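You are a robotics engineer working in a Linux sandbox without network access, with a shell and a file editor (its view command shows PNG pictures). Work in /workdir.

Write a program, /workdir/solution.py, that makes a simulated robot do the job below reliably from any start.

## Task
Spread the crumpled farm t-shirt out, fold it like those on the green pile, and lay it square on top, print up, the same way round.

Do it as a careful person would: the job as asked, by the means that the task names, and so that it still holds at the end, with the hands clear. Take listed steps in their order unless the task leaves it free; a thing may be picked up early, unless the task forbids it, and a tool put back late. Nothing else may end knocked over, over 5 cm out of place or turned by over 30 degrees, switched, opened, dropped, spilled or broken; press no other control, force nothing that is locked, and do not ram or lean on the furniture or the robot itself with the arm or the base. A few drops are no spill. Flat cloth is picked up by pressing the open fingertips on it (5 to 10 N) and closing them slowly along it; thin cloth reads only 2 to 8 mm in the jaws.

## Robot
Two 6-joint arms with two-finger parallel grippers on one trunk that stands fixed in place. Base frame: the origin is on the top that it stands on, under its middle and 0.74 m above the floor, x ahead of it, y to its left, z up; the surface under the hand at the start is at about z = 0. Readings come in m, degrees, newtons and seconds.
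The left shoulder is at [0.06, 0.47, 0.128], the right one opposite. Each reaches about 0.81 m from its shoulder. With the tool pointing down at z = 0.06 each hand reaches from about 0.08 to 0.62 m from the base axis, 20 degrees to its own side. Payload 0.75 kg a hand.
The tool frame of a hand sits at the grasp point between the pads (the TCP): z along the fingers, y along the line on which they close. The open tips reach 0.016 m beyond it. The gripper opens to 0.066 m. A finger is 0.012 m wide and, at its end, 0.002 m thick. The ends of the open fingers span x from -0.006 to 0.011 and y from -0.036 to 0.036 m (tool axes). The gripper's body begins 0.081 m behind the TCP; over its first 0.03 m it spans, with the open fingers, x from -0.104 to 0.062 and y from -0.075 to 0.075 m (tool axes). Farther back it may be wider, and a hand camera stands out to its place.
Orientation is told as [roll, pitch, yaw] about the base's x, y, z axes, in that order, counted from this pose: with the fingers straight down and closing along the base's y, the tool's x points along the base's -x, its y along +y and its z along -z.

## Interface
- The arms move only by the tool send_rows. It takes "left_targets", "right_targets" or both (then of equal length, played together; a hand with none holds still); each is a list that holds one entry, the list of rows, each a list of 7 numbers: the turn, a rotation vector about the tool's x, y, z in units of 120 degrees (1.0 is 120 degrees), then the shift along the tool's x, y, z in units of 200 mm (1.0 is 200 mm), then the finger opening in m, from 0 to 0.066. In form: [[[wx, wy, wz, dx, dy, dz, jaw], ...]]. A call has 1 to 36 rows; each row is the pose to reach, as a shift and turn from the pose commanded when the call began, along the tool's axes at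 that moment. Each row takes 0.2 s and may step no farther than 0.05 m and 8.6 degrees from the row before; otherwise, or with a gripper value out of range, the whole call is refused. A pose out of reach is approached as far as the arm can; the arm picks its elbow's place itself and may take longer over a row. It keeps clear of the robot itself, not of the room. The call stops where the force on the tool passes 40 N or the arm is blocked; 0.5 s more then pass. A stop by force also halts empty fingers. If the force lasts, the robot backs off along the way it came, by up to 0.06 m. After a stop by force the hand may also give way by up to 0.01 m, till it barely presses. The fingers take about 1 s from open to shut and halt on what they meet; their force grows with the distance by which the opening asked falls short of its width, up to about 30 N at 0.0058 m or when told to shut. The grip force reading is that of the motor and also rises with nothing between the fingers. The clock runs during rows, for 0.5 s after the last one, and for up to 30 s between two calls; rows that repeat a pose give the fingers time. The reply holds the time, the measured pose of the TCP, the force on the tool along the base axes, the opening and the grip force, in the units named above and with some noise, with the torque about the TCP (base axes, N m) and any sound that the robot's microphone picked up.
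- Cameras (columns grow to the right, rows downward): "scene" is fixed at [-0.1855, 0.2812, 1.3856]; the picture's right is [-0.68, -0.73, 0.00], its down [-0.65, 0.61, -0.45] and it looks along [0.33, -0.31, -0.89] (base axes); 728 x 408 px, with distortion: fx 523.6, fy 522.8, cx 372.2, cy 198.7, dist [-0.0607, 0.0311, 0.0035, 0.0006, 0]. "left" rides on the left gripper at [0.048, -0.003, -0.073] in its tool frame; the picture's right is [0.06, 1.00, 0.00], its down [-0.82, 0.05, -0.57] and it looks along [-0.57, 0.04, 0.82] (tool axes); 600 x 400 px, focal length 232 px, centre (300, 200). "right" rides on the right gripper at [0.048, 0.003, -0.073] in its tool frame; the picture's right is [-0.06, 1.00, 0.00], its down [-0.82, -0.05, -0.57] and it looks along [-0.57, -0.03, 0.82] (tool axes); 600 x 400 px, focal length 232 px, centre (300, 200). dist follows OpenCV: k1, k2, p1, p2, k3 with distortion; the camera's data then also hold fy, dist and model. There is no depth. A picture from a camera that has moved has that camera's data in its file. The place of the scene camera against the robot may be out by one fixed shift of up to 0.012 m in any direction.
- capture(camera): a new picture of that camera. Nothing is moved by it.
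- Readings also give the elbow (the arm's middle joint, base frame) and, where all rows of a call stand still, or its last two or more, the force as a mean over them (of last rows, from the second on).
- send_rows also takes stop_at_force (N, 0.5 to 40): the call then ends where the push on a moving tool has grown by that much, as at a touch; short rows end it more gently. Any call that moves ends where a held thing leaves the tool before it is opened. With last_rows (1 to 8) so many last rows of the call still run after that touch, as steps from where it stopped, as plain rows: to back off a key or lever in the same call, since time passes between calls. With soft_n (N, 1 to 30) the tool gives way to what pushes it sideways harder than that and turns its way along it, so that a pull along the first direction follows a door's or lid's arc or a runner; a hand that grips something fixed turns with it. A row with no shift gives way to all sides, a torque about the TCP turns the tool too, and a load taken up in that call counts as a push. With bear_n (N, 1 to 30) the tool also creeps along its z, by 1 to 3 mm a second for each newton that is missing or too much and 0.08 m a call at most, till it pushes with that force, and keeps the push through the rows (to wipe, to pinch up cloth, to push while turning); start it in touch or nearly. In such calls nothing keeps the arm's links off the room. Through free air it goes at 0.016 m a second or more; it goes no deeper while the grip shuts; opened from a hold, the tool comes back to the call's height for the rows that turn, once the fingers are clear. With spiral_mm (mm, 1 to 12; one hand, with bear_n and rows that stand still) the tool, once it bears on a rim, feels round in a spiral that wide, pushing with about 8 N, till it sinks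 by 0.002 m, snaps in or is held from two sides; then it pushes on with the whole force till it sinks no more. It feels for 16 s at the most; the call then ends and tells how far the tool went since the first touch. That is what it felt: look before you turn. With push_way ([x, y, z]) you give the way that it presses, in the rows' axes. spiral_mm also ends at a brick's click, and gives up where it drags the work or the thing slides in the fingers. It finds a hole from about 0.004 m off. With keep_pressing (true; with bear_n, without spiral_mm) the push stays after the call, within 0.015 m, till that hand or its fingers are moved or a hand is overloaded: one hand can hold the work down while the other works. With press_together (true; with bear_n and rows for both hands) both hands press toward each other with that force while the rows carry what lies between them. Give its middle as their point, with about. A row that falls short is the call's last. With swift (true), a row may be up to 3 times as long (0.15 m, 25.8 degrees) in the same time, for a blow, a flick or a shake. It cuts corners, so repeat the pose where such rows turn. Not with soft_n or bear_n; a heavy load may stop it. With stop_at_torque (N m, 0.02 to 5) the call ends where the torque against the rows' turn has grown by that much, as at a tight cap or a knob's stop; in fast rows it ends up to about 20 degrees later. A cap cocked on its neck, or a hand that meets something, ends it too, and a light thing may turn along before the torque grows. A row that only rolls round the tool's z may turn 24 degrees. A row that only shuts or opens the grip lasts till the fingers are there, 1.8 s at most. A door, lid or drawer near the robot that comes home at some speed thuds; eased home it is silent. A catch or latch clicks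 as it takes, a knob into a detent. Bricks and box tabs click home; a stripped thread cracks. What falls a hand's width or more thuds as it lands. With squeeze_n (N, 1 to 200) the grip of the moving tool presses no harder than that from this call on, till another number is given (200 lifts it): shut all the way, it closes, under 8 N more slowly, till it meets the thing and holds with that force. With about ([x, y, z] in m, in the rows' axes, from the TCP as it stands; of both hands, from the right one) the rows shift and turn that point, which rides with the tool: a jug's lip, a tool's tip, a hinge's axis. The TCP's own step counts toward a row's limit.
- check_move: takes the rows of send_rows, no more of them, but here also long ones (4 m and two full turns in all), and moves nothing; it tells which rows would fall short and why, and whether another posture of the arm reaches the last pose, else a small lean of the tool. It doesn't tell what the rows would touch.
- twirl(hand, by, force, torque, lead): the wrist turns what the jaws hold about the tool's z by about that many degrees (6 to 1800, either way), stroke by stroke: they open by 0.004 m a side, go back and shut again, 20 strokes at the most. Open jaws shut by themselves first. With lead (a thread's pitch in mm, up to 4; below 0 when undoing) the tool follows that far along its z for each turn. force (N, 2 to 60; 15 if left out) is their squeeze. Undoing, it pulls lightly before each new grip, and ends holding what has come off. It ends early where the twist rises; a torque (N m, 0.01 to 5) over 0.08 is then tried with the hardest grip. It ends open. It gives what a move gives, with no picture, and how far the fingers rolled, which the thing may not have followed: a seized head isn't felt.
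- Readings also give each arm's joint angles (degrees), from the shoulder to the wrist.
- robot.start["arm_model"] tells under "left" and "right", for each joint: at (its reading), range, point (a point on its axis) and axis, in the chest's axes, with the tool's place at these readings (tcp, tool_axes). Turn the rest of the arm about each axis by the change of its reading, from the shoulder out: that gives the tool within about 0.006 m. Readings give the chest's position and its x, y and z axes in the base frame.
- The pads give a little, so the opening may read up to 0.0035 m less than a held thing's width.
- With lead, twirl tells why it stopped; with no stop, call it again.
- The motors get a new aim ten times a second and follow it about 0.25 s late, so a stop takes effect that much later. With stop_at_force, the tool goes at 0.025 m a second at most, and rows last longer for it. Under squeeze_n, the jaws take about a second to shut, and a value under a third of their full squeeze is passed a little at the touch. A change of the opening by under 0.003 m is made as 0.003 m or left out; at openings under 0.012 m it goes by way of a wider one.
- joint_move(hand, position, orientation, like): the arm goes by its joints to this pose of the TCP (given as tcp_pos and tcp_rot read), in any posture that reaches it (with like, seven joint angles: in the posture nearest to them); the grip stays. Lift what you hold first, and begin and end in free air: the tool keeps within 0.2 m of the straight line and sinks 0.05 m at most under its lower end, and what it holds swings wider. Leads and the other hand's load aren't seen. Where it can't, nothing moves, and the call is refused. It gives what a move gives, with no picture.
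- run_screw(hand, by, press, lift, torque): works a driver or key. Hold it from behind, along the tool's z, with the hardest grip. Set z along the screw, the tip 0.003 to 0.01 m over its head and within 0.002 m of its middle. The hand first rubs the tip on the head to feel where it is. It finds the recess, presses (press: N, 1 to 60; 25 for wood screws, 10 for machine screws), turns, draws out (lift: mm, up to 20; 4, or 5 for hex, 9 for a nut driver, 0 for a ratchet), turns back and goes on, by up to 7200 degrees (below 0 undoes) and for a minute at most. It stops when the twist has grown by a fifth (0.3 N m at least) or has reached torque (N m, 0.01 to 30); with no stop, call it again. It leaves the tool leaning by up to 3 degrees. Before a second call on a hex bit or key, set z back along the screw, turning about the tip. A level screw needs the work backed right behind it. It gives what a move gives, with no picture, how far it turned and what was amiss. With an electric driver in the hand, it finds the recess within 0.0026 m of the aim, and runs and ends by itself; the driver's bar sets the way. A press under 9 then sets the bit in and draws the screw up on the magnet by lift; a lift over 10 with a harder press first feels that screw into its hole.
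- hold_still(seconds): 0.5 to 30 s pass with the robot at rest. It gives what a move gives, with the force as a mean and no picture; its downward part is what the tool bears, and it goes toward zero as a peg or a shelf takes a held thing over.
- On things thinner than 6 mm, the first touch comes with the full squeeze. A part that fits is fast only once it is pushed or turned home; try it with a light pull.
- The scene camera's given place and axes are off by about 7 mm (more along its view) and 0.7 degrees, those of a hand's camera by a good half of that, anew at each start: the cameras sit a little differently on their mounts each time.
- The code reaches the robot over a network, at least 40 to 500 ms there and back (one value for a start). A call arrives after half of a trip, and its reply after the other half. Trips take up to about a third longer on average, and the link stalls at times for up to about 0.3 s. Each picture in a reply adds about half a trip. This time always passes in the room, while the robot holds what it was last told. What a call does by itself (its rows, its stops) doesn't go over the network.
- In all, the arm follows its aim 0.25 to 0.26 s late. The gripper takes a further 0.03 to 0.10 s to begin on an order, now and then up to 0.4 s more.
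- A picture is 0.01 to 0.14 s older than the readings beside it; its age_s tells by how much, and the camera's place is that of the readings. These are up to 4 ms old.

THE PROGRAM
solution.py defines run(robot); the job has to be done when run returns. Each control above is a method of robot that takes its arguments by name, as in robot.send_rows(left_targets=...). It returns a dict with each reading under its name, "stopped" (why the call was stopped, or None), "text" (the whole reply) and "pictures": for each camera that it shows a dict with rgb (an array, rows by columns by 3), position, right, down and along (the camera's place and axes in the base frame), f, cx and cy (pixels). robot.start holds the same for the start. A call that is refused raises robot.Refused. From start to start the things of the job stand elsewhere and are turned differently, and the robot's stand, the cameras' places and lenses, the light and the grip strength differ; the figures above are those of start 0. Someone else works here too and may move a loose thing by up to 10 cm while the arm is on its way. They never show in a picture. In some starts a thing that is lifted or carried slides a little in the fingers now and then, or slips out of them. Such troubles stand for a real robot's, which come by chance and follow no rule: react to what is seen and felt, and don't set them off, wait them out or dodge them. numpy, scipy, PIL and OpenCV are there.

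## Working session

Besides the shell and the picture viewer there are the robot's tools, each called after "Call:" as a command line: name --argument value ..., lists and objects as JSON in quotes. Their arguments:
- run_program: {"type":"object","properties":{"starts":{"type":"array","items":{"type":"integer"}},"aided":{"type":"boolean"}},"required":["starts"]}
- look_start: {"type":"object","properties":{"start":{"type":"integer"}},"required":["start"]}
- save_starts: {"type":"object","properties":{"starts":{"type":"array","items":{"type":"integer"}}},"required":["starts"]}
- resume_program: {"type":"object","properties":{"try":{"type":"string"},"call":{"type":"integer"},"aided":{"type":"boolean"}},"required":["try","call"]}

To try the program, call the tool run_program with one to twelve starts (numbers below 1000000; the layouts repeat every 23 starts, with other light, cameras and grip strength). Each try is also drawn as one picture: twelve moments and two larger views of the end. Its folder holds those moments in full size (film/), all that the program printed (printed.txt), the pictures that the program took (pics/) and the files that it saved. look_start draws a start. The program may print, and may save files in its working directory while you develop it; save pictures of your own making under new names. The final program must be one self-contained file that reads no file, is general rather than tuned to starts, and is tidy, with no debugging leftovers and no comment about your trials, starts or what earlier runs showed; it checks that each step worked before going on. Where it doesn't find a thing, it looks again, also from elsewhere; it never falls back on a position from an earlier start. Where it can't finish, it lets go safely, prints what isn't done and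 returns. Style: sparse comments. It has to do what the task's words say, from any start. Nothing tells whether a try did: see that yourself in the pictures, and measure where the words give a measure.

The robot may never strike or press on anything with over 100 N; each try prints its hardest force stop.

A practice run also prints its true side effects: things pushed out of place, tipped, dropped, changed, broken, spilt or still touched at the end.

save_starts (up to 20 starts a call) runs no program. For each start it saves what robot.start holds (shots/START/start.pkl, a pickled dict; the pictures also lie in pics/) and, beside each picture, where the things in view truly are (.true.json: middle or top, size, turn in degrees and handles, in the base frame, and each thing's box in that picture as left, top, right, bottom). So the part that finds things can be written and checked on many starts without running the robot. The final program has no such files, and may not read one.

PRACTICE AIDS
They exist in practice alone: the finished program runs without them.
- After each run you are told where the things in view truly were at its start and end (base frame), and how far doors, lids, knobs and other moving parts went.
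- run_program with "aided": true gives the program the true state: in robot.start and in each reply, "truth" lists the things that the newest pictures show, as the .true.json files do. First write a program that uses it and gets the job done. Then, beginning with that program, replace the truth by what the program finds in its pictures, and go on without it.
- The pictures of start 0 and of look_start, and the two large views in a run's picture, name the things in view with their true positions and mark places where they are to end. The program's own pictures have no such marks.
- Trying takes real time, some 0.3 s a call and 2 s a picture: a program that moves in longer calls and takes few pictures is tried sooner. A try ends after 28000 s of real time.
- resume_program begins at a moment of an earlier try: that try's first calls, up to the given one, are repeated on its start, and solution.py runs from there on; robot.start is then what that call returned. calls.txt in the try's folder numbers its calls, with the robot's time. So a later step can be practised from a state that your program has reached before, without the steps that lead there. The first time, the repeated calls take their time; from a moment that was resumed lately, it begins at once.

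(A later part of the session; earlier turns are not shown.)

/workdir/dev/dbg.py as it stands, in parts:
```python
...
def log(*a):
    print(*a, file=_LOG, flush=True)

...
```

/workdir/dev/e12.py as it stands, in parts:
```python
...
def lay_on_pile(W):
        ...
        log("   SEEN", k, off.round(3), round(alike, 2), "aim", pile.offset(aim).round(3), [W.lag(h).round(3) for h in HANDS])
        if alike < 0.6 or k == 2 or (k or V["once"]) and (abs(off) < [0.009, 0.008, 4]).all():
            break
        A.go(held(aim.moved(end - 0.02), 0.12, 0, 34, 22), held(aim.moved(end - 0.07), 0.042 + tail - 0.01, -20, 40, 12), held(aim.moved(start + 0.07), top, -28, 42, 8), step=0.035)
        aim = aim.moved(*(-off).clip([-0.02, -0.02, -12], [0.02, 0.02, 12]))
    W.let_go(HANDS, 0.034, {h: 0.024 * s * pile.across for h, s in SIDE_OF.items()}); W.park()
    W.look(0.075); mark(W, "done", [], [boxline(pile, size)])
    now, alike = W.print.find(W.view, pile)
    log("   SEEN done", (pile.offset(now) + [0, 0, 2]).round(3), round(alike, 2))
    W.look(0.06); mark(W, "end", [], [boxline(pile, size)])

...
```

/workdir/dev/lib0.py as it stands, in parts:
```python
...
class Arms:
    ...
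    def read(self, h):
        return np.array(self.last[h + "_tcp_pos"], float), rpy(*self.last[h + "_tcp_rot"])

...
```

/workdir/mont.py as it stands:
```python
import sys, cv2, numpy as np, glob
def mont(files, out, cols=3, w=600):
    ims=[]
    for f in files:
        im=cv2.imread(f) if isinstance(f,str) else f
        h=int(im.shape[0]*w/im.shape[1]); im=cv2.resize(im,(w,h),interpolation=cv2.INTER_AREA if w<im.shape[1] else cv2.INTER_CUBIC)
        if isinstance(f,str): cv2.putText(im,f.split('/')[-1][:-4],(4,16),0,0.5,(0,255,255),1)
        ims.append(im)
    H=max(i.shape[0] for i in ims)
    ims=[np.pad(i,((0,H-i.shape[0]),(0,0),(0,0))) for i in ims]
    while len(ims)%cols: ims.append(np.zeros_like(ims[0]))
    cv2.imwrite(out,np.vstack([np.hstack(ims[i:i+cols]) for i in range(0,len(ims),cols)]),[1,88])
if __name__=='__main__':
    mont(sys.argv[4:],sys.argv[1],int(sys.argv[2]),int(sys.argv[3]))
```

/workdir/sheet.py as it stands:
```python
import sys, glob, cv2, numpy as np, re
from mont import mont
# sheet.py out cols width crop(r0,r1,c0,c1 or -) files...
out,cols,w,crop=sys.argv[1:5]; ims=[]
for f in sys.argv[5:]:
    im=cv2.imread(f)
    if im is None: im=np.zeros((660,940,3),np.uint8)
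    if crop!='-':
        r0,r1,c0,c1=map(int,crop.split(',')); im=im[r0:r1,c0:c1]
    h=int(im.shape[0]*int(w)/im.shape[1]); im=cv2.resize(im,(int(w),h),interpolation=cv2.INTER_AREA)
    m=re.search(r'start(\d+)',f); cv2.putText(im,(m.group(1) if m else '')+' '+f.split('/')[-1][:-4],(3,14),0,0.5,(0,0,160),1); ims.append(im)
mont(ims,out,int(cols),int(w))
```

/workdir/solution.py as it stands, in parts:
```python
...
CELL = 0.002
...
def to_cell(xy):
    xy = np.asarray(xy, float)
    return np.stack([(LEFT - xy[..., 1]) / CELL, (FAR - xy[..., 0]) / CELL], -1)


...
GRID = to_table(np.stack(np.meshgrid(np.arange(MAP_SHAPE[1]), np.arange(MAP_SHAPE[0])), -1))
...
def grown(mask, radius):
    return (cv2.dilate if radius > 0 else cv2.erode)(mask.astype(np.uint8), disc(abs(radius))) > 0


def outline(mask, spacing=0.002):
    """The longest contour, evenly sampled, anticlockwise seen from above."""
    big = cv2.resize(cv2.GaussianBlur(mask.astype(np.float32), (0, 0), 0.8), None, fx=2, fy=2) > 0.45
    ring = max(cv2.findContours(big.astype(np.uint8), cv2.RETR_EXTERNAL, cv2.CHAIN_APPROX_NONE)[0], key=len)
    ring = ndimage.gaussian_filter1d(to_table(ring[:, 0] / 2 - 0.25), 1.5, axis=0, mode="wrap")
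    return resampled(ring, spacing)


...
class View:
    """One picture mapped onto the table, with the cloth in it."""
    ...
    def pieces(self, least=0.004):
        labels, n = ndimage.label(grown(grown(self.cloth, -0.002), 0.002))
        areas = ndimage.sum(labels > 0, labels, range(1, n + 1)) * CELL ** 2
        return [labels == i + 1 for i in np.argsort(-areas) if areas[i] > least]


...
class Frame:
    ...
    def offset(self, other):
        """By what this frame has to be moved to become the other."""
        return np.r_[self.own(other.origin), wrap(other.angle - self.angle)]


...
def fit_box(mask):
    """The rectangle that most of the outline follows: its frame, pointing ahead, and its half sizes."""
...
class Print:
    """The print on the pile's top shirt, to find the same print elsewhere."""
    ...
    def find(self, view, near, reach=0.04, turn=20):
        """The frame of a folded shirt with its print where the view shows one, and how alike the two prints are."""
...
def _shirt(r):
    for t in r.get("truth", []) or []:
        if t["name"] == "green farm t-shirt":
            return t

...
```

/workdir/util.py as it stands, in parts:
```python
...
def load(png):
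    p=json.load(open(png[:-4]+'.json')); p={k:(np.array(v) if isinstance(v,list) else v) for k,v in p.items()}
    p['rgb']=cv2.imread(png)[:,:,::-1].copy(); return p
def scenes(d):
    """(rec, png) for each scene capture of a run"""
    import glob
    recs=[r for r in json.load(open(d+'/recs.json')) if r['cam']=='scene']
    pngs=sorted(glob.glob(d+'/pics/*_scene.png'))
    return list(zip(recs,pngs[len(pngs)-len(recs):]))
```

View /workdir/v/a.jpg

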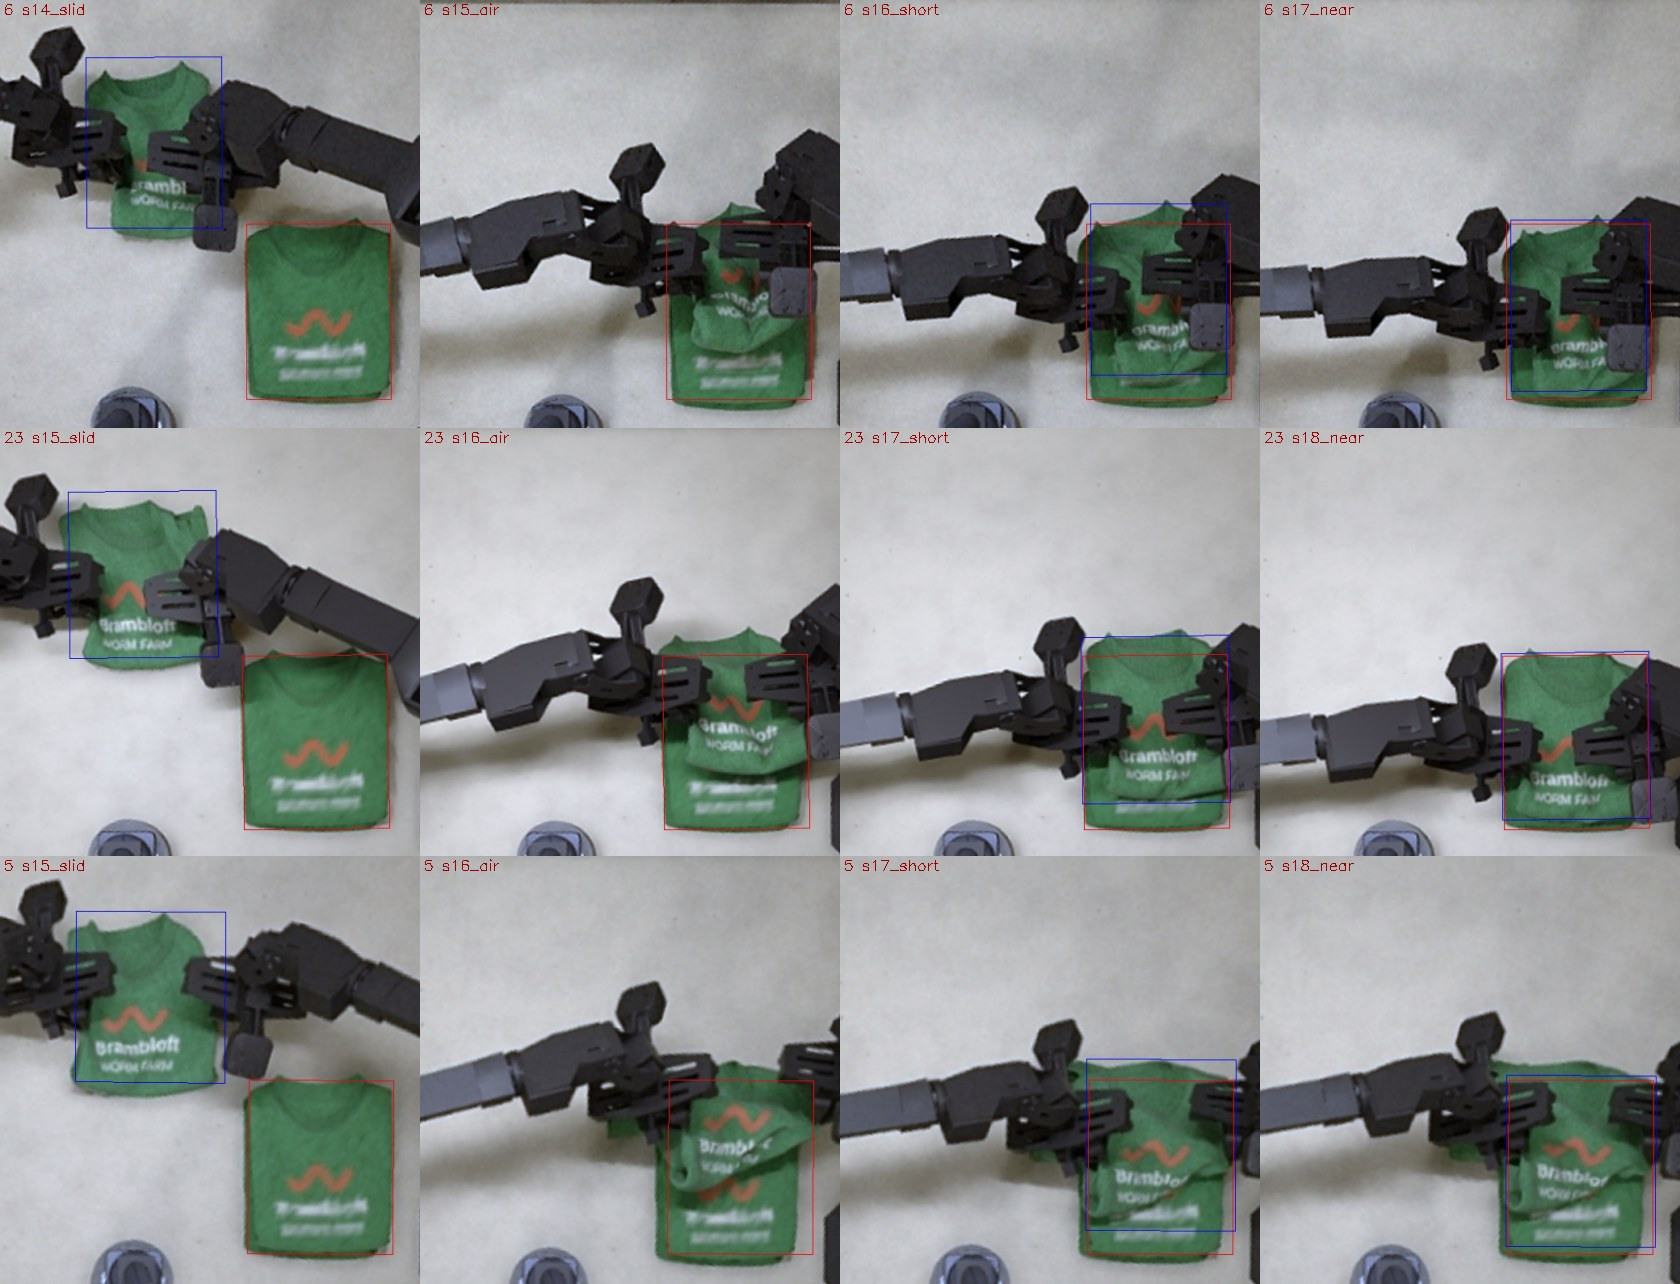

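```bash
cd /workdir && for s in 0 2 6 23; do echo "== $s"; grep -E "^PACKET|HELD|SEEN" runs/019_start$s/log.txt | awk '/^PACKET/{n++} n==2' | cut -c1-100 | sed 's/\[array.*//; s/  */ /g' | tr '\n' ';' | sed 's/SEEN//g; s/hold[^;]*;/;/g'; echo; done
python3 - <<'EOF'
import re,glob
for d in sorted(glob.glob('runs/017_start*'))+['runs/018_start12','runs/018_start1','runs/018_start19']:
    L=open(d+'/log.txt').read().split('\n')
    i=[k for k,l in enumerate(L) if l.startswith('PILE')]
    if not i: continue
    out=[]
    for l in L[i[-1]:]:
        w=re.findall(r'\| (\w) .*? w=([\d.]+) g',l)
        if 'bear_n' in l or len(w)==2: out.append('/'.join(x[1][2:] for x in w))
    print(d[5:],out[:7])
for s in (0,2,3,4,5,6,9,10,13,15,17,23):
    L=open(f'runs/019_start{s}/log.txt').read().split('\n')
    i=[k for k,l in enumerate(L) if l.startswith('PILE')]
    out=[]
    for l in L[i[0]:i[1]]:
        w=re.findall(r'\| (\w) p=\[.*?, .*?, (.*?)\].*? w=([\d.]+) g',l)
        if 'bear_n' in l: out.append('z'+w[0][1]+' '+w[0][2][2:])
        elif len(w)==2: out.append('/'.join(x[2][2:] for x in w))
    print(s,out[:9])
EOF
python3 - <<'EOF'
import json,glob,cv2,numpy as np,sys
sys.path.insert(0,'/workdir')
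ims=[]
for s in (6,2,5,9,15,3):
    d=f'/workdir/runs/019_start{s}'
    L=open(d+'/log.txt').read().split('\n'); i=[k for k,l in enumerate(L) if l.startswith('PILE')][0]
    recs=json.load(open(d+'/recs.json'))
    for cam in ('right','left'):
        n=[int(l.split()[0][1:]) for l in L[i:] if ' pic '+cam in l][0]
        rr=[r['n'] for r in recs if r['cam']==cam]; pn=sorted(glob.glob(f'{d}/pics/*_{cam}.png')); pn=pn[len(pn)-len(rr):]
        im=cv2.imread(pn[rr.index(n)])[40:330,120:480].copy(); cv2.putText(im,f'{s} {cam}',(3,14),0,0.5,(0,0,255),1); ims.append(im)
cv2.imwrite('/workdir/v/a.jpg',np.vstack([np.hstack(ims[k:k+4]) for k in (0,4,8)]))
EOF
```

```text
== 0
PACKET [0.36 0.099] -0.8 [0.188 0.18 ] -0.096 0.096; HELD 0.148 {'left': -1, 'right': 4} [0.0081, 0.0034];  slid [-0.009 -0.003 0. ] 0.88 ;  short [ 0.013 -0.009 3. ] 0.83 ;  near [0. 0.003 1. ] 0.84 ;  there [ 0.002 -0.002 -2. ] 0.8 ;  done [-0.001 0.004 -1. ] 0.88 ;
== 2
PACKET [0.416 0.092] 4.4 [0.214 0.176] -0.109 0.108; HELD 0.137 {'left': 0, 'right': 12} [0.0034, 0.0054];  slid [-0.008 -0.004 -4. ] 0.86 ;  short [-0.04 0.011 1. ] 0.85 ;  near [-0.02 0.011 1. ] 0.86 ;  there [-0.012 0.011 1. ] 0.85 ;  done [-0.012 0.011 1. ] 0.85 ;
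== 6
PACKET [0.362 0.102] -1.7 [0.184 0.17 ] -0.094 0.095; HELD 0.142 {'left': -1, 'right': 5} [0.007, 0.0048];  slid [-0.004 0.002 3. ] 0.77 ;  short [ 0.006 -0.005 0. ] 0.85 ;  near [ 0. 0.003 -1. ] 0.81 ;  there [ 0.002 -0.002 1. ] 0.8 ;  done [-0.004 0.005 1. ] 0.88 ;
== 23
PACKET [0.357 0.094] -8.0 [0.202 0.181] -0.103 0.103; HELD 0.125 {'left': 0, 'right': 2} [0.0035, 0.0056];  slid [-0.003 0.007 7. ] 0.76 ;  short [ 0.013 -0.015 -8. ] 0.77 ;  near [ 0.005 -0.002 5. ] 0.74 ;  there [ 0.002 -0. 2. ] 0.75 ;  done [-0.004 0.003 -2. ] 0.87 ;
017_start0 ['0027', '0034', '0034/0018', '0034/0018', '0034/0018', '0034/0018', '0297/0298']
017_start10 ['0024', '0044', '0042/0024', '0042/0024', '0042/0024', '0042/0022', '0293/0304']
017_start13 ['0063', '0041', '0037/0033', '0037/0033', '0037/0033', '0037/0033', '0303/03']
017_start17 ['0079', '0038', '0036/006', '0036/006', '0036/006', '0036/006', '0298/0305']
017_start2 ['0034', '0058', '0056/0034', '0056/0034', '0056/0034', '0056/0034', '0296/0301']
017_start24 ['0401/0399', '0401/0399', '0401/0399']
017_start3 ['007', '007', '0053/0042', '0053/0042', '0053/0042', '0053/0042', '0294/0297']
017_start4 ['0', '0015', '0051', '0045/0012', '0045/0012', '0045/0012', '0045/0012']
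017_start5 ['004', '0036', '0035/0036', '0035/0036', '0035/0036', '0035/0036', '0303/0296']
017_start6 ['0041', '0041', '0041/0037', '0041/0037', '0041/0037', '0041/0037', '0303/0296']
017_start9 ['0036', '0055', '0049/0026', '0047/0026', '0049/0026', '0049/0026', '0299/0302']
018_start12 ['0068', '004', '0036/0044', '0036/0042', '0038/0042', '0036/0042', '0302/0296']
018_start1 ['0056', '0063', '0059/0052', '0059/0052', '0059/0052', '0059/0052', '0296/0303']
018_start19 ['002', '0055', '0052/0018', '005/0017', '005/0018', '005/0018', '0304/0298']
0 ['z0.0239 0043', 'z0.0257 0072', '0067/0027', '0065/0027', '0066/0027', '0065/0027', '0065/0027', '0066/0027', '0338/034']
2 ['z0.0204 0054', 'z0.0212 0062', '0054/0053', '0054/0053', '0054/0053', '0054/0053', '0053/0053', '0056/0053', '0344/0339']
3 ['z0.0266 0049', 'z0.0239 0035', '0035/0049', '0035/0049', '0035/0049', '0035/0046', '0035/0046', '0035/0042', '0339/0339']
4 ['z0.024 0036', 'z0.0251 0066', '0066/0033', '0063/0033', '0063/0033', '0063/0033', '0063/0033', '0063/0033', '0063/0033']
5 ['z0.0151 0027', 'z0.0235 0065', '0048/002', '0048/002', '0048/002', '0048/002', '0048/002', '0047/002', '0049/002']
6 ['z0.0201 0056', 'z0.0294 0067', '0056/0052', '0056/0052', '0056/0052', '0056/0052', '0056/0052', '0056/0052', '0056/0052']
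9 ['z0.0203 0042', 'z0.0263 0042', '0039/0031', '0039/0031', '0039/0031', '0039/0031', '0039/0031', '0039/0031', '0343/033']
10 ['z0.0214 0044', 'z0.0191 004', '0037/0044', '0037/0044', '0037/0044', '0037/0044', '0037/0044', '0037/0044', '0343/033']
13 ['z0.0227 0037', 'z0.0201 0041', '0033/0037', '0033/0037', '0033/0037', '0033/0037', '0033/0037', '0033/0037', '0337/0333']
15 ['z0.0209 0038', 'z0.0174 0032', '0029/0038', '0029/0035', '0029/0035', '0029/0035', '0029/0035', '0029/0035', '0029/0035']
17 ['z0.0221 0067', 'z0.0188 0036', '0036/0067', '0036/0067', '0036/0067', '0036/0067', '0036/0067', '0036/0067', '0036/0067']
23 ['z0.024 0062', 'z0.0236 0066', '0035/0042', '0035/0042', '0035/0042', '0035/0042', '0035/004', '0035/0042', '0035/0042']
```

View /workdir/v/a.jpg

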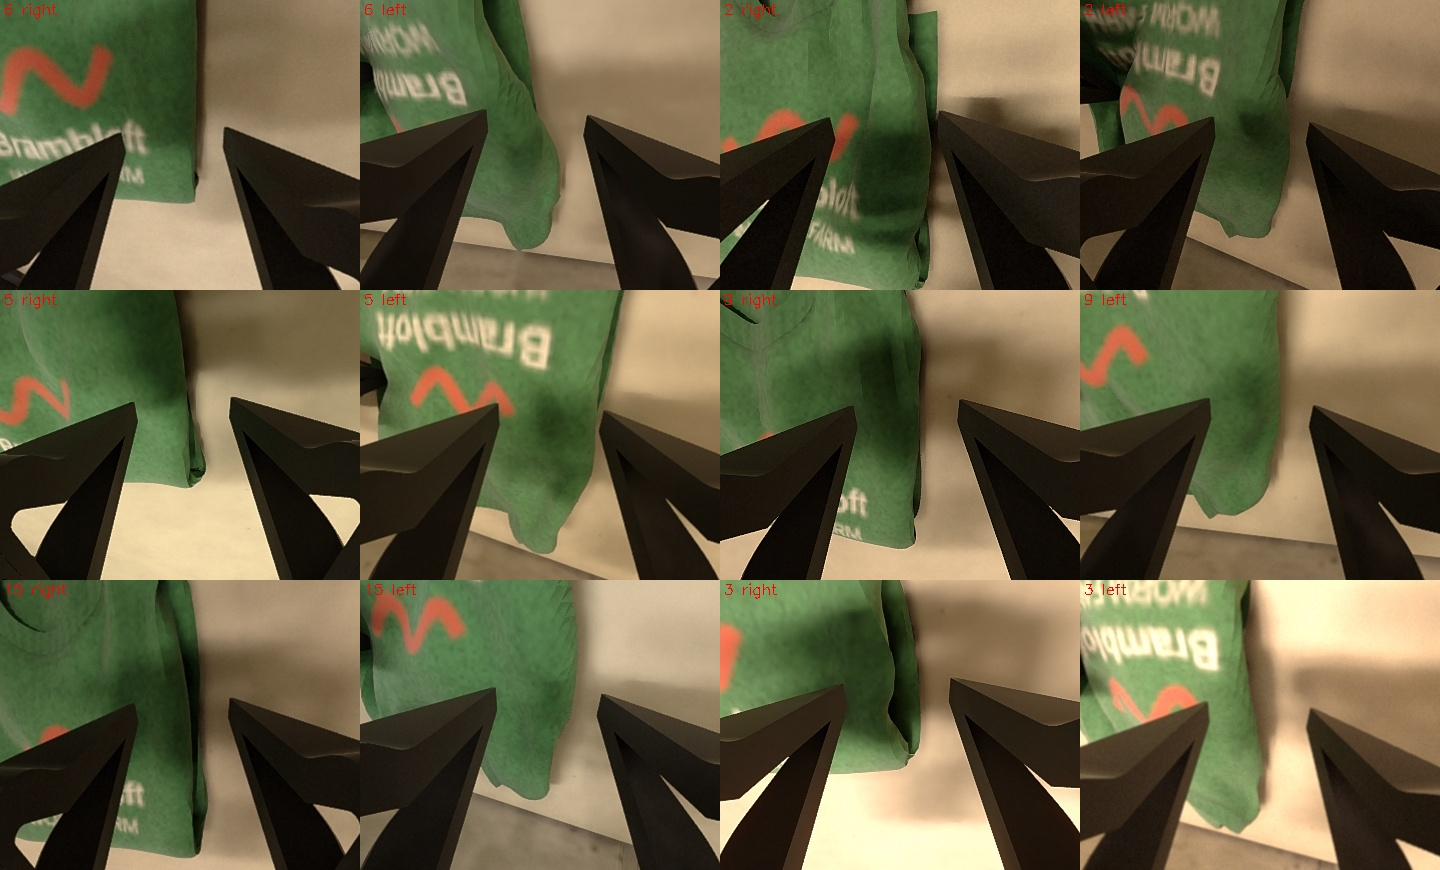

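```bash
cd /workdir && for s in 3 13 15 17 23; do echo "== $s"; grep -E "^state|FLAT|^err|trouble|MISSED|PINCHSTOP|^STRIP" runs/019_start$s/log.txt | cut -c1-90 | tr '\n' ';' | sed 's/  */ /g'; echo; done; python3 sheet.py v/a.jpg 7 250 0,660,60,760 $(ls runs/019_start3/s*_{heap,line,laid,flat}.jpg | sort) $(ls runs/019_start13/s*_{heap,line,laid,flat}.jpg | sort) $(ls runs/019_start15/s*_{heap,line,laid,flat}.jpg | sort)
```

```text
== 3
state 0.11 180 0.0 None 0 0;state 0.51 225 0.89 [ True False True True] 0 0;err [0.006 0.011 0.011 0.075] False;state 0.65 220 0.94 [ True False True True] 188 0;err [0.007 0.079 0.021 0.016] False;state 0.57 202 0.9 [ True True True True] 0 0;err [0.009 0.012 0.042 0.033] True;state 0.9 179 0.92 [ True True True True] 179 0; FLAT 0.401 [[0.332, -0.234], [0.342, 0.213]]; MISSED;state 0.6 216 0.95 [ True False True True] 0 0;err [0.019 0.043 0.013 0.028] False;state 0.61 151 0.94 [ True True True True] 0 0;err [0.01 0.005 0.034 0.01 ] True;state 0.89 180 0.93 [ True True True False] 0 0; FLAT 0.406 [[0.334, -0.242], [0.375, 0.177]]; MISSED;STRIP [0.282 0.129] 4.6 [0.4 0.158] -0.201 0.206;
== 13
state 0.04 246 0.0 None 0 0;state 0.37 158 0.71 [False False False False] 0 0;state 0.57 147 0.93 [False True True True] 0 0;err [0.019 0.017 0.019 0.009] False;state 0.64 172 0.93 [ True True True True] 0 0;err [0.01 0.018 0.041 0.013] True;state 0.94 176 0.94 [ True True False True] 193 0; FLAT 0.429 [[0.363, -0.203], [0.335, 0.242]];state 0.56 215 0.95 [ True False True True] 0 0;err [0.01 0.052 0.016 0.019] True;state 0.66 189 0.92 [ True True True True] 0 0;err [0.02 0.005 0.048 0.026] True;state 0.96 176 0.95 [ True True True True] 0 0; FLAT 0.43 [[0.331, -0.235], [0.345, 0.246]];STRIP [0.294 0.123] -3.0 [0.424 0.15 ] -0.213 0.214; MISSED;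 MISSED;trouble the fingers did not catch the cloth;
== 15
state 0.11 159 0.0 None 0 0;state 0.42 194 0.77 [False False False False] 0 0;state 0.57 152 0.93 [False True True True] 179 0;err [0.019 0.013 0.018 0.008] False;state 0.65 181 0.94 [ True True True True] 0 0;err [0.005 0.015 0.023 0.023] True;state 0.92 180 0.93 [ True True True True] 184 0; FLAT 0.41 [[0.344, -0.202], [0.326, 0.235]];state 0.62 222 0.94 [ True False True True] 0 0;err [0.009 0.062 0.011 0.032] False;state 0.65 205 0.95 [ True True True True] 0 0;err [0.017 0.002 0.017 0.02 ] True;state 0.96 178 0.97 [ True True True True] 0 0; FLAT 0.423 [[0.327, -0.236], [0.325, 0.243]]; MISSED;STRIP [0.318 0.131] -2.0 [0.42 0.161] -0.211 0.213;
== 17
state 0.11 162 0.0 None 0 0;state 0.52 223 0.87 [ True False True True] 0 0;err [0.015 0.019 0.01 0.037] False;state 0.59 156 0.91 [ True True True True] 0 0;err [0.013 0.004 0.047 0.02 ] True;state 0.93 179 0.95 [ True True True True] 0 0; FLAT 0.416 [[0.331, -0.227], [0.335, 0.226]]; MISSED;STRIP [0.286 0.145] 0.3 [0.409 0.157] -0.206 0.212;
== 23
state 0.11 177 0.0 None 0 0;state 0.61 220 0.93 [ True False True True] 0 0;err [0.004 0.04 0.013 0.028] False;state 0.6 203 0.91 [ True True True True] 0 0;err [0.014 0.002 0.042 0.048] True;state 0.93 178 0.95 [ True True True True] 0 0; FLAT 0.421 [[0.319, -0.233], [0.342, 0.217]]; MISSED;STRIP [0.3 0.133] -1.1 [0.413 0.156] -0.208 0.208;
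```

View /workdir/v/a.jpg

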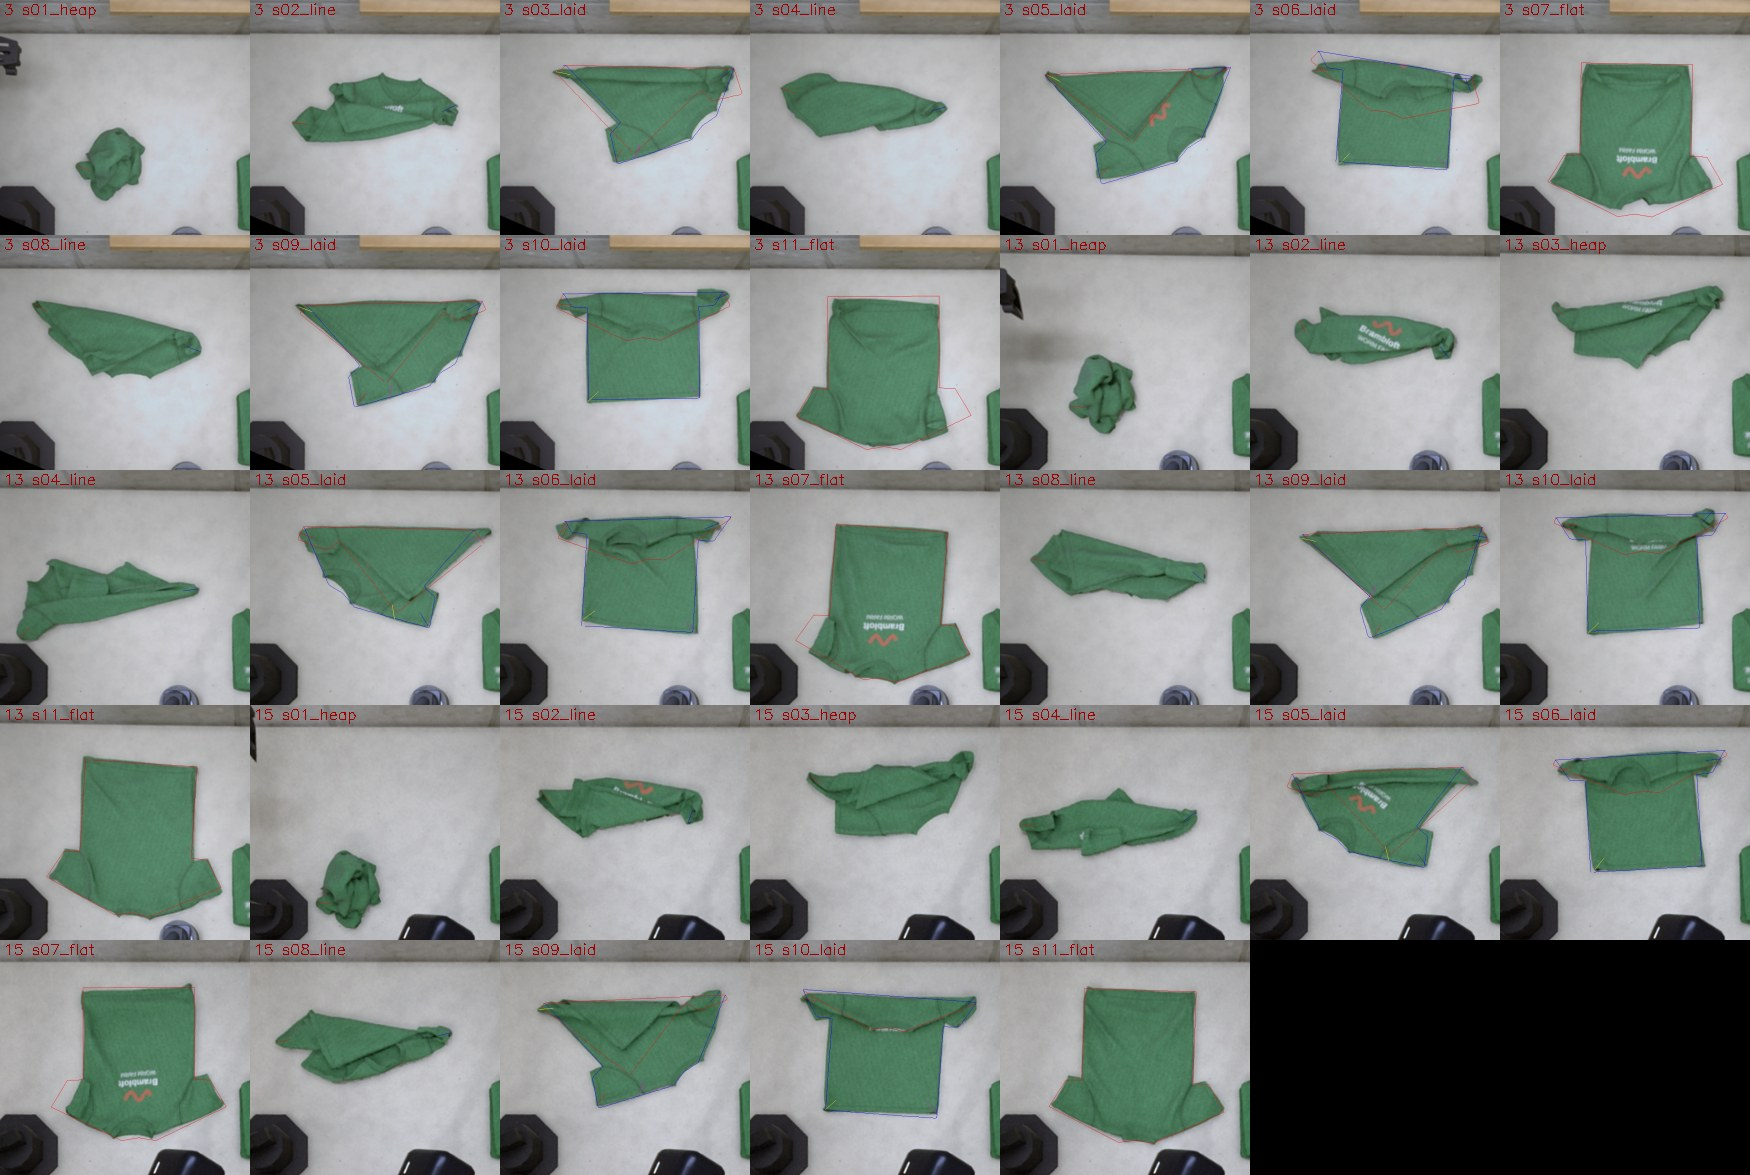

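```bash
cd /workdir && python3 - <<'EOF'
import glob,re,collections
C=collections.Counter()
for d in sorted(glob.glob('runs/01[3-9]_start*')):
    L=[l for l in open(d+'/log.txt').read().split('\n') if l.startswith('state')]
    S=[]
    for l in L:
        m=re.match(r'state ([\d.]+) (-?\d+) ([\d.]+) (\[.*\]|None) (\d+)',l)
        if m: S.append((float(m[1]),float(m[3]),m[4].count('True'),int(m[5])))
    for i,s in enumerate(S[:-2]):
        if s[0]<0.77 and s[1]>0.82 and S[i+1][0]<0.77 and S[i+2][0]>0.77:
            C[('diag',s[3]>30,'A' if S[i+2][3]>30 else 'B')]+=1
    for i,s in enumerate(S[:-1]):
        if s[0]<0.77 and s[1]>0.82 and S[i+1][0]>0.77:
            C[('T',s[3]>30,'A' if S[i+1][3]>30 else 'B')]+=1
print(C)
EOF
cat > /tmp/chk.py <<'EOF'
import sys,os,glob,re; sys.path.insert(0,'/workdir'); os.chdir('/tmp/t')
from solution import *
import util
def ns(L,key,nth=0):
    i=[k for k,l in enumerate(L) if l.startswith(key)]
    if len(i)<=nth or not i: return None
    return int([l for l in L[:i[nth]] if ' pic scene' in l][-1].split()[0][1:])
for name in sys.argv[1:]:
    run,st=name.split(':'); d=f'/workdir/runs/{run}_start{st}'; L=open(d+'/log.txt').read().split('\n')
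    P={r['n']:(r,p) for r,p in util.scenes(d)}
    p0=util.load(P[1][1]); v=View(p0); pm=grown([m for m in v.pieces() if GRID[m][:,1].mean()<-0.1][0],0.006)
    pile,size=fit_box(View(p0,0.02).cloth&View(p0,0.031).cloth&pm); pr=Print(View(p0,0.042),pile)
    nth=-1
    n=ns(L,'PACKET',len([l for l in L if l.startswith('PACKET')])-1)
    if n is None: continue
    pic=util.load(P[n][1]); m=View(pic,0.012).cloth&~pm; lab,_=ndimage.label(grown(grown(m,-0.003),0.003)); m=lab==1+np.argmax(np.bincount(lab.ravel())[1:])
    box,half=fit_box(m); uv=box.own(outline(m)); view=View(pic,0.035)
    f,a=pr.find(view,box,0.04,20)
    self_=pr.find(View(pic,0.042),pile,0.02,6)[1]
    s=f'{name:7s} size {(2*half).round(3)} out far {uv[:,0].max()-half[0]:.3f} near {-uv[:,0].min()-half[0]:.3f} side {abs(uv[:,1]).max()-half[1]:.3f} fill {m.sum()*CELL**2/4/half.prod():.2f} pr {box.offset(f).round(3)} {a:.2f} self {self_:.3f}'
    n=ns(L,'   SEEN done')
    if n:
        own=Print(view,box); pic=util.load(P[n][1]); f2,a2=own.find(View(pic,0.075),pile,0.03,14)
        c=View(pic,0.06).cloth; lab,_=ndimage.label(grown(grown(c,-0.002),0.002)); cc=np.round(to_cell(pile.origin)).astype(int); c=lab==lab[cc[1],cc[0]]
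        uv=pile.own(outline(c))
        s+=f'\n        DONE {pile.offset(f2).round(3)} {a2:.2f} out far {uv[:,0].max()-size[0]:.3f} near {-uv[:,0].min()-size[0]:.3f} left {uv[:,1].max()-size[1]:.3f} right {-uv[:,1].min()-size[1]:.3f}'
        t=[t for t in P[n][0]['truth'] if t['name'].startswith('green farm')][0]; tp=[t for t in P[n][0]['truth'] if t['name'].startswith('folded')]
        s+=f"  true corners {(np.array(t['corners'])[:,:2]-tp[0]['centre'][:2]).round(3).tolist()} top {t['top_z']}"
    print(s)
EOF
python3 /tmp/chk.py 019:0 019:2 019:6 019:23 018:12 018:1 018:19 017:17 017:2 017:5 017:13 017:3 017:6 017:9 017:0 017:10
```

```text
Counter({('T', False, 'B'): 70, ('diag', False, 'B'): 63, ('T', False, 'A'): 10, ('diag', True, 'A'): 7, ('diag', False, 'A'): 3})
019:0   size [0.188 0.18 ] out far 0.015 near 0.004 side 0.006 fill 1.00 pr [ 0.004 -0.003 -9.   ] 0.90 self 0.987
        DONE [ 0.     0.001 -1.   ] 0.89 out far 0.007 near 0.008 left 0.013 right 0.001  true corners [[0.098, -0.052], [0.083, 0.105], [-0.088, 0.084], [-0.101, -0.088]] top 0.086
019:2   size [0.214 0.176] out far 0.008 near 0.003 side 0.013 fill 1.01 pr [ 0.004 -0.004 -2.   ] 0.90 self 0.986
        DONE [-0.012  0.008 -1.   ] 0.77 out far 0.057 near 0.008 left 0.006 right 0.017  true corners [[0.124, -0.096], [0.101, 0.089], [-0.026, 0.088], [-0.037, -0.075]] top 0.102
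019:6   size [0.184 0.17 ] out far 0.013 near 0.002 side 0.014 fill 0.99 pr [ 0.014 -0.008 -4.   ] 0.89 self 0.987
        DONE [-0.002  0.004  1.   ] 0.93 out far 0.006 near 0.008 left 0.003 right 0.010  true corners [[-0.095, -0.081], [0.108, -0.056], [0.066, 0.092], [-0.102, 0.054]] top 0.084
019:23  size [0.202 0.181] out far 0.010 near 0.003 side 0.031 fill 1.02 pr [-0.002  0.009 -2.   ] 0.93 self 0.989
        DONE [-0.004  0.002 -3.   ] 0.86 out far 0.019 near 0.002 left 0.002 right 0.035  true corners [[0.041, -0.136], [0.097, 0.056], [-0.075, 0.085], [-0.115, -0.077]] top 0.083
018:12  size [0.204 0.184] out far 0.008 near 0.002 side 0.004 fill 1.00 pr [-0.006  0.003 -5.   ] 0.94 self 0.988
        DONE [-0.008  0.007 -2.   ] 0.93 out far 0.010 near 0.006 left 0.008 right 0.034  true corners [[0.068, -0.127], [0.084, 0.084], [-0.095, 0.097], [-0.119, -0.078]] top 0.076
018:1   size [0.2   0.167] out far 0.018 near 0.004 side 0.015 fill 0.96 pr [  0.009  -0.021 -12.   ] 0.96 self 0.987
        DONE [ 0.006  0.009 -8.   ] 0.76 out far 0.014 near 0.004 left 0.007 right 0.015  true corners [[0.06, -0.111], [0.121, 0.039], [-0.071, 0.067], [-0.108, -0.058]] top 0.099
018:19  size [0.199 0.223] out far 0.014 near 0.003 side 0.008 fill 0.92 pr [-0.005 -0.008 -9.   ] 0.87 self 0.988
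        DONE [-0.  0.  3.] 0.91 out far 0.006 near 0.004 left 0.015 right 0.020  true corners [[-0.092, -0.087], [0.101, -0.067], [0.075, 0.11], [-0.109, 0.093]] top 0.082
017:17  size [0.206 0.173] out far 0.013 near 0.004 side 0.003 fill 1.00 pr [-0.003  0.003 -8.   ] 0.96 self 0.989
        DONE [0.004 0.014 5.   ] 0.93 out far 0.014 near 0.000 left 0.008 right 0.004  true corners [[-0.096, -0.087], [0.083, -0.092], [0.098, 0.097], [-0.104, 0.087]] top 0.081
017:2   size [0.202 0.173] out far 0.008 near 0.002 side 0.007 fill 1.01 pr [-0.001 -0.01  -6.   ] 0.96 self 0.986
        DONE [-0.001 -0.005 -7.   ] 0.91 out far 0.009 near 0.008 left 0.007 right 0.010  true corners [[0.092, -0.085], [0.1, 0.066], [-0.096, 0.074], [-0.103, -0.079]] top 0.08
017:5   size [0.205 0.174] out far 0.008 near 0.003 side 0.017 fill 0.99 pr [-0.003 -0.022 -8.   ] 0.93 self 0.989
        DONE [ 0.003  0.004 -2.   ] 0.94 out far 0.013 near 0.013 left 0.007 right 0.020  true corners [[0.104, -0.101], [0.117, 0.06], [-0.083, 0.081], [-0.094, -0.081]] top 0.077
017:13  size [0.205 0.16 ] out far 0.012 near 0.002 side 0.008 fill 0.99 pr [ 0.006 -0.019 -6.   ] 0.95 self 0.988
        DONE [-0.027 -0.002  3.   ] 0.86 out far -0.003 near 0.019 left 0.003 right 0.025  true corners [[-0.127, -0.081], [0.062, -0.117], [0.06, 0.073], [-0.119, 0.044]] top 0.084
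017:3   size [0.208 0.163] out far 0.004 near 0.014 side 0.009 fill 0.96 pr [  0.006  -0.002 -12.   ] 0.95 self 0.990
        DONE [-0.013  0.014 14.   ] 0.86 out far 0.005 near 0.004 left 0.022 right -0.003  true corners [[-0.112, -0.081], [0.087, -0.061], [0.061, 0.109], [-0.114, 0.054]] top 0.089
017:6   size [0.206 0.153] out far 0.013 near 0.003 side 0.034 fill 1.07 pr [ 0.009 -0.02  -4.   ] 0.80 self 0.988
        DONE [-0.013  0.011  6.   ] 0.82 out far 0.004 near 0.010 left 0.021 right -0.002  true corners [[-0.109, -0.068], [0.093, -0.084], [0.053, 0.087], [-0.124, 0.061]] top 0.102
017:9   size [0.197 0.17 ] out far 0.006 near 0.002 side 0.016 fill 1.02 pr [-0.004  0.003 -2.   ] 0.94 self 0.989
        DONE [-0.006  0.004 -6.   ] 0.92 out far 0.000 near 0.008 left 0.010 right 0.009  true corners [[0.08, -0.073], [0.087, 0.075], [-0.098, 0.09], [-0.114, -0.079]] top 0.082
017:0   size [0.21  0.191] out far 0.009 near 0.003 side 0.005 fill 0.99 pr [ 0.004 -0.001 -1.   ] 0.91 self 0.988
        DONE [-0.     0.005  2.   ] 0.87 out far 0.010 near 0.008 left 0.018 right 0.022  true corners [[-0.113, -0.091], [0.083, -0.102], [0.076, 0.109], [-0.11, 0.086]] top 0.08
017:10  size [0.207 0.197] out far 0.010 near 0.005 side 0.005 fill 0.96 pr [-0.01  -0.009 -1.   ] 0.90 self 0.990
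        DONE [-0.    -0.011 -1.   ] 0.90 out far 0.015 near 0.010 left 0.017 right 0.027  true corners [[0.093, -0.119], [0.063, 0.089], [-0.098, 0.063], [-0.108, -0.102]] top 0.08
```

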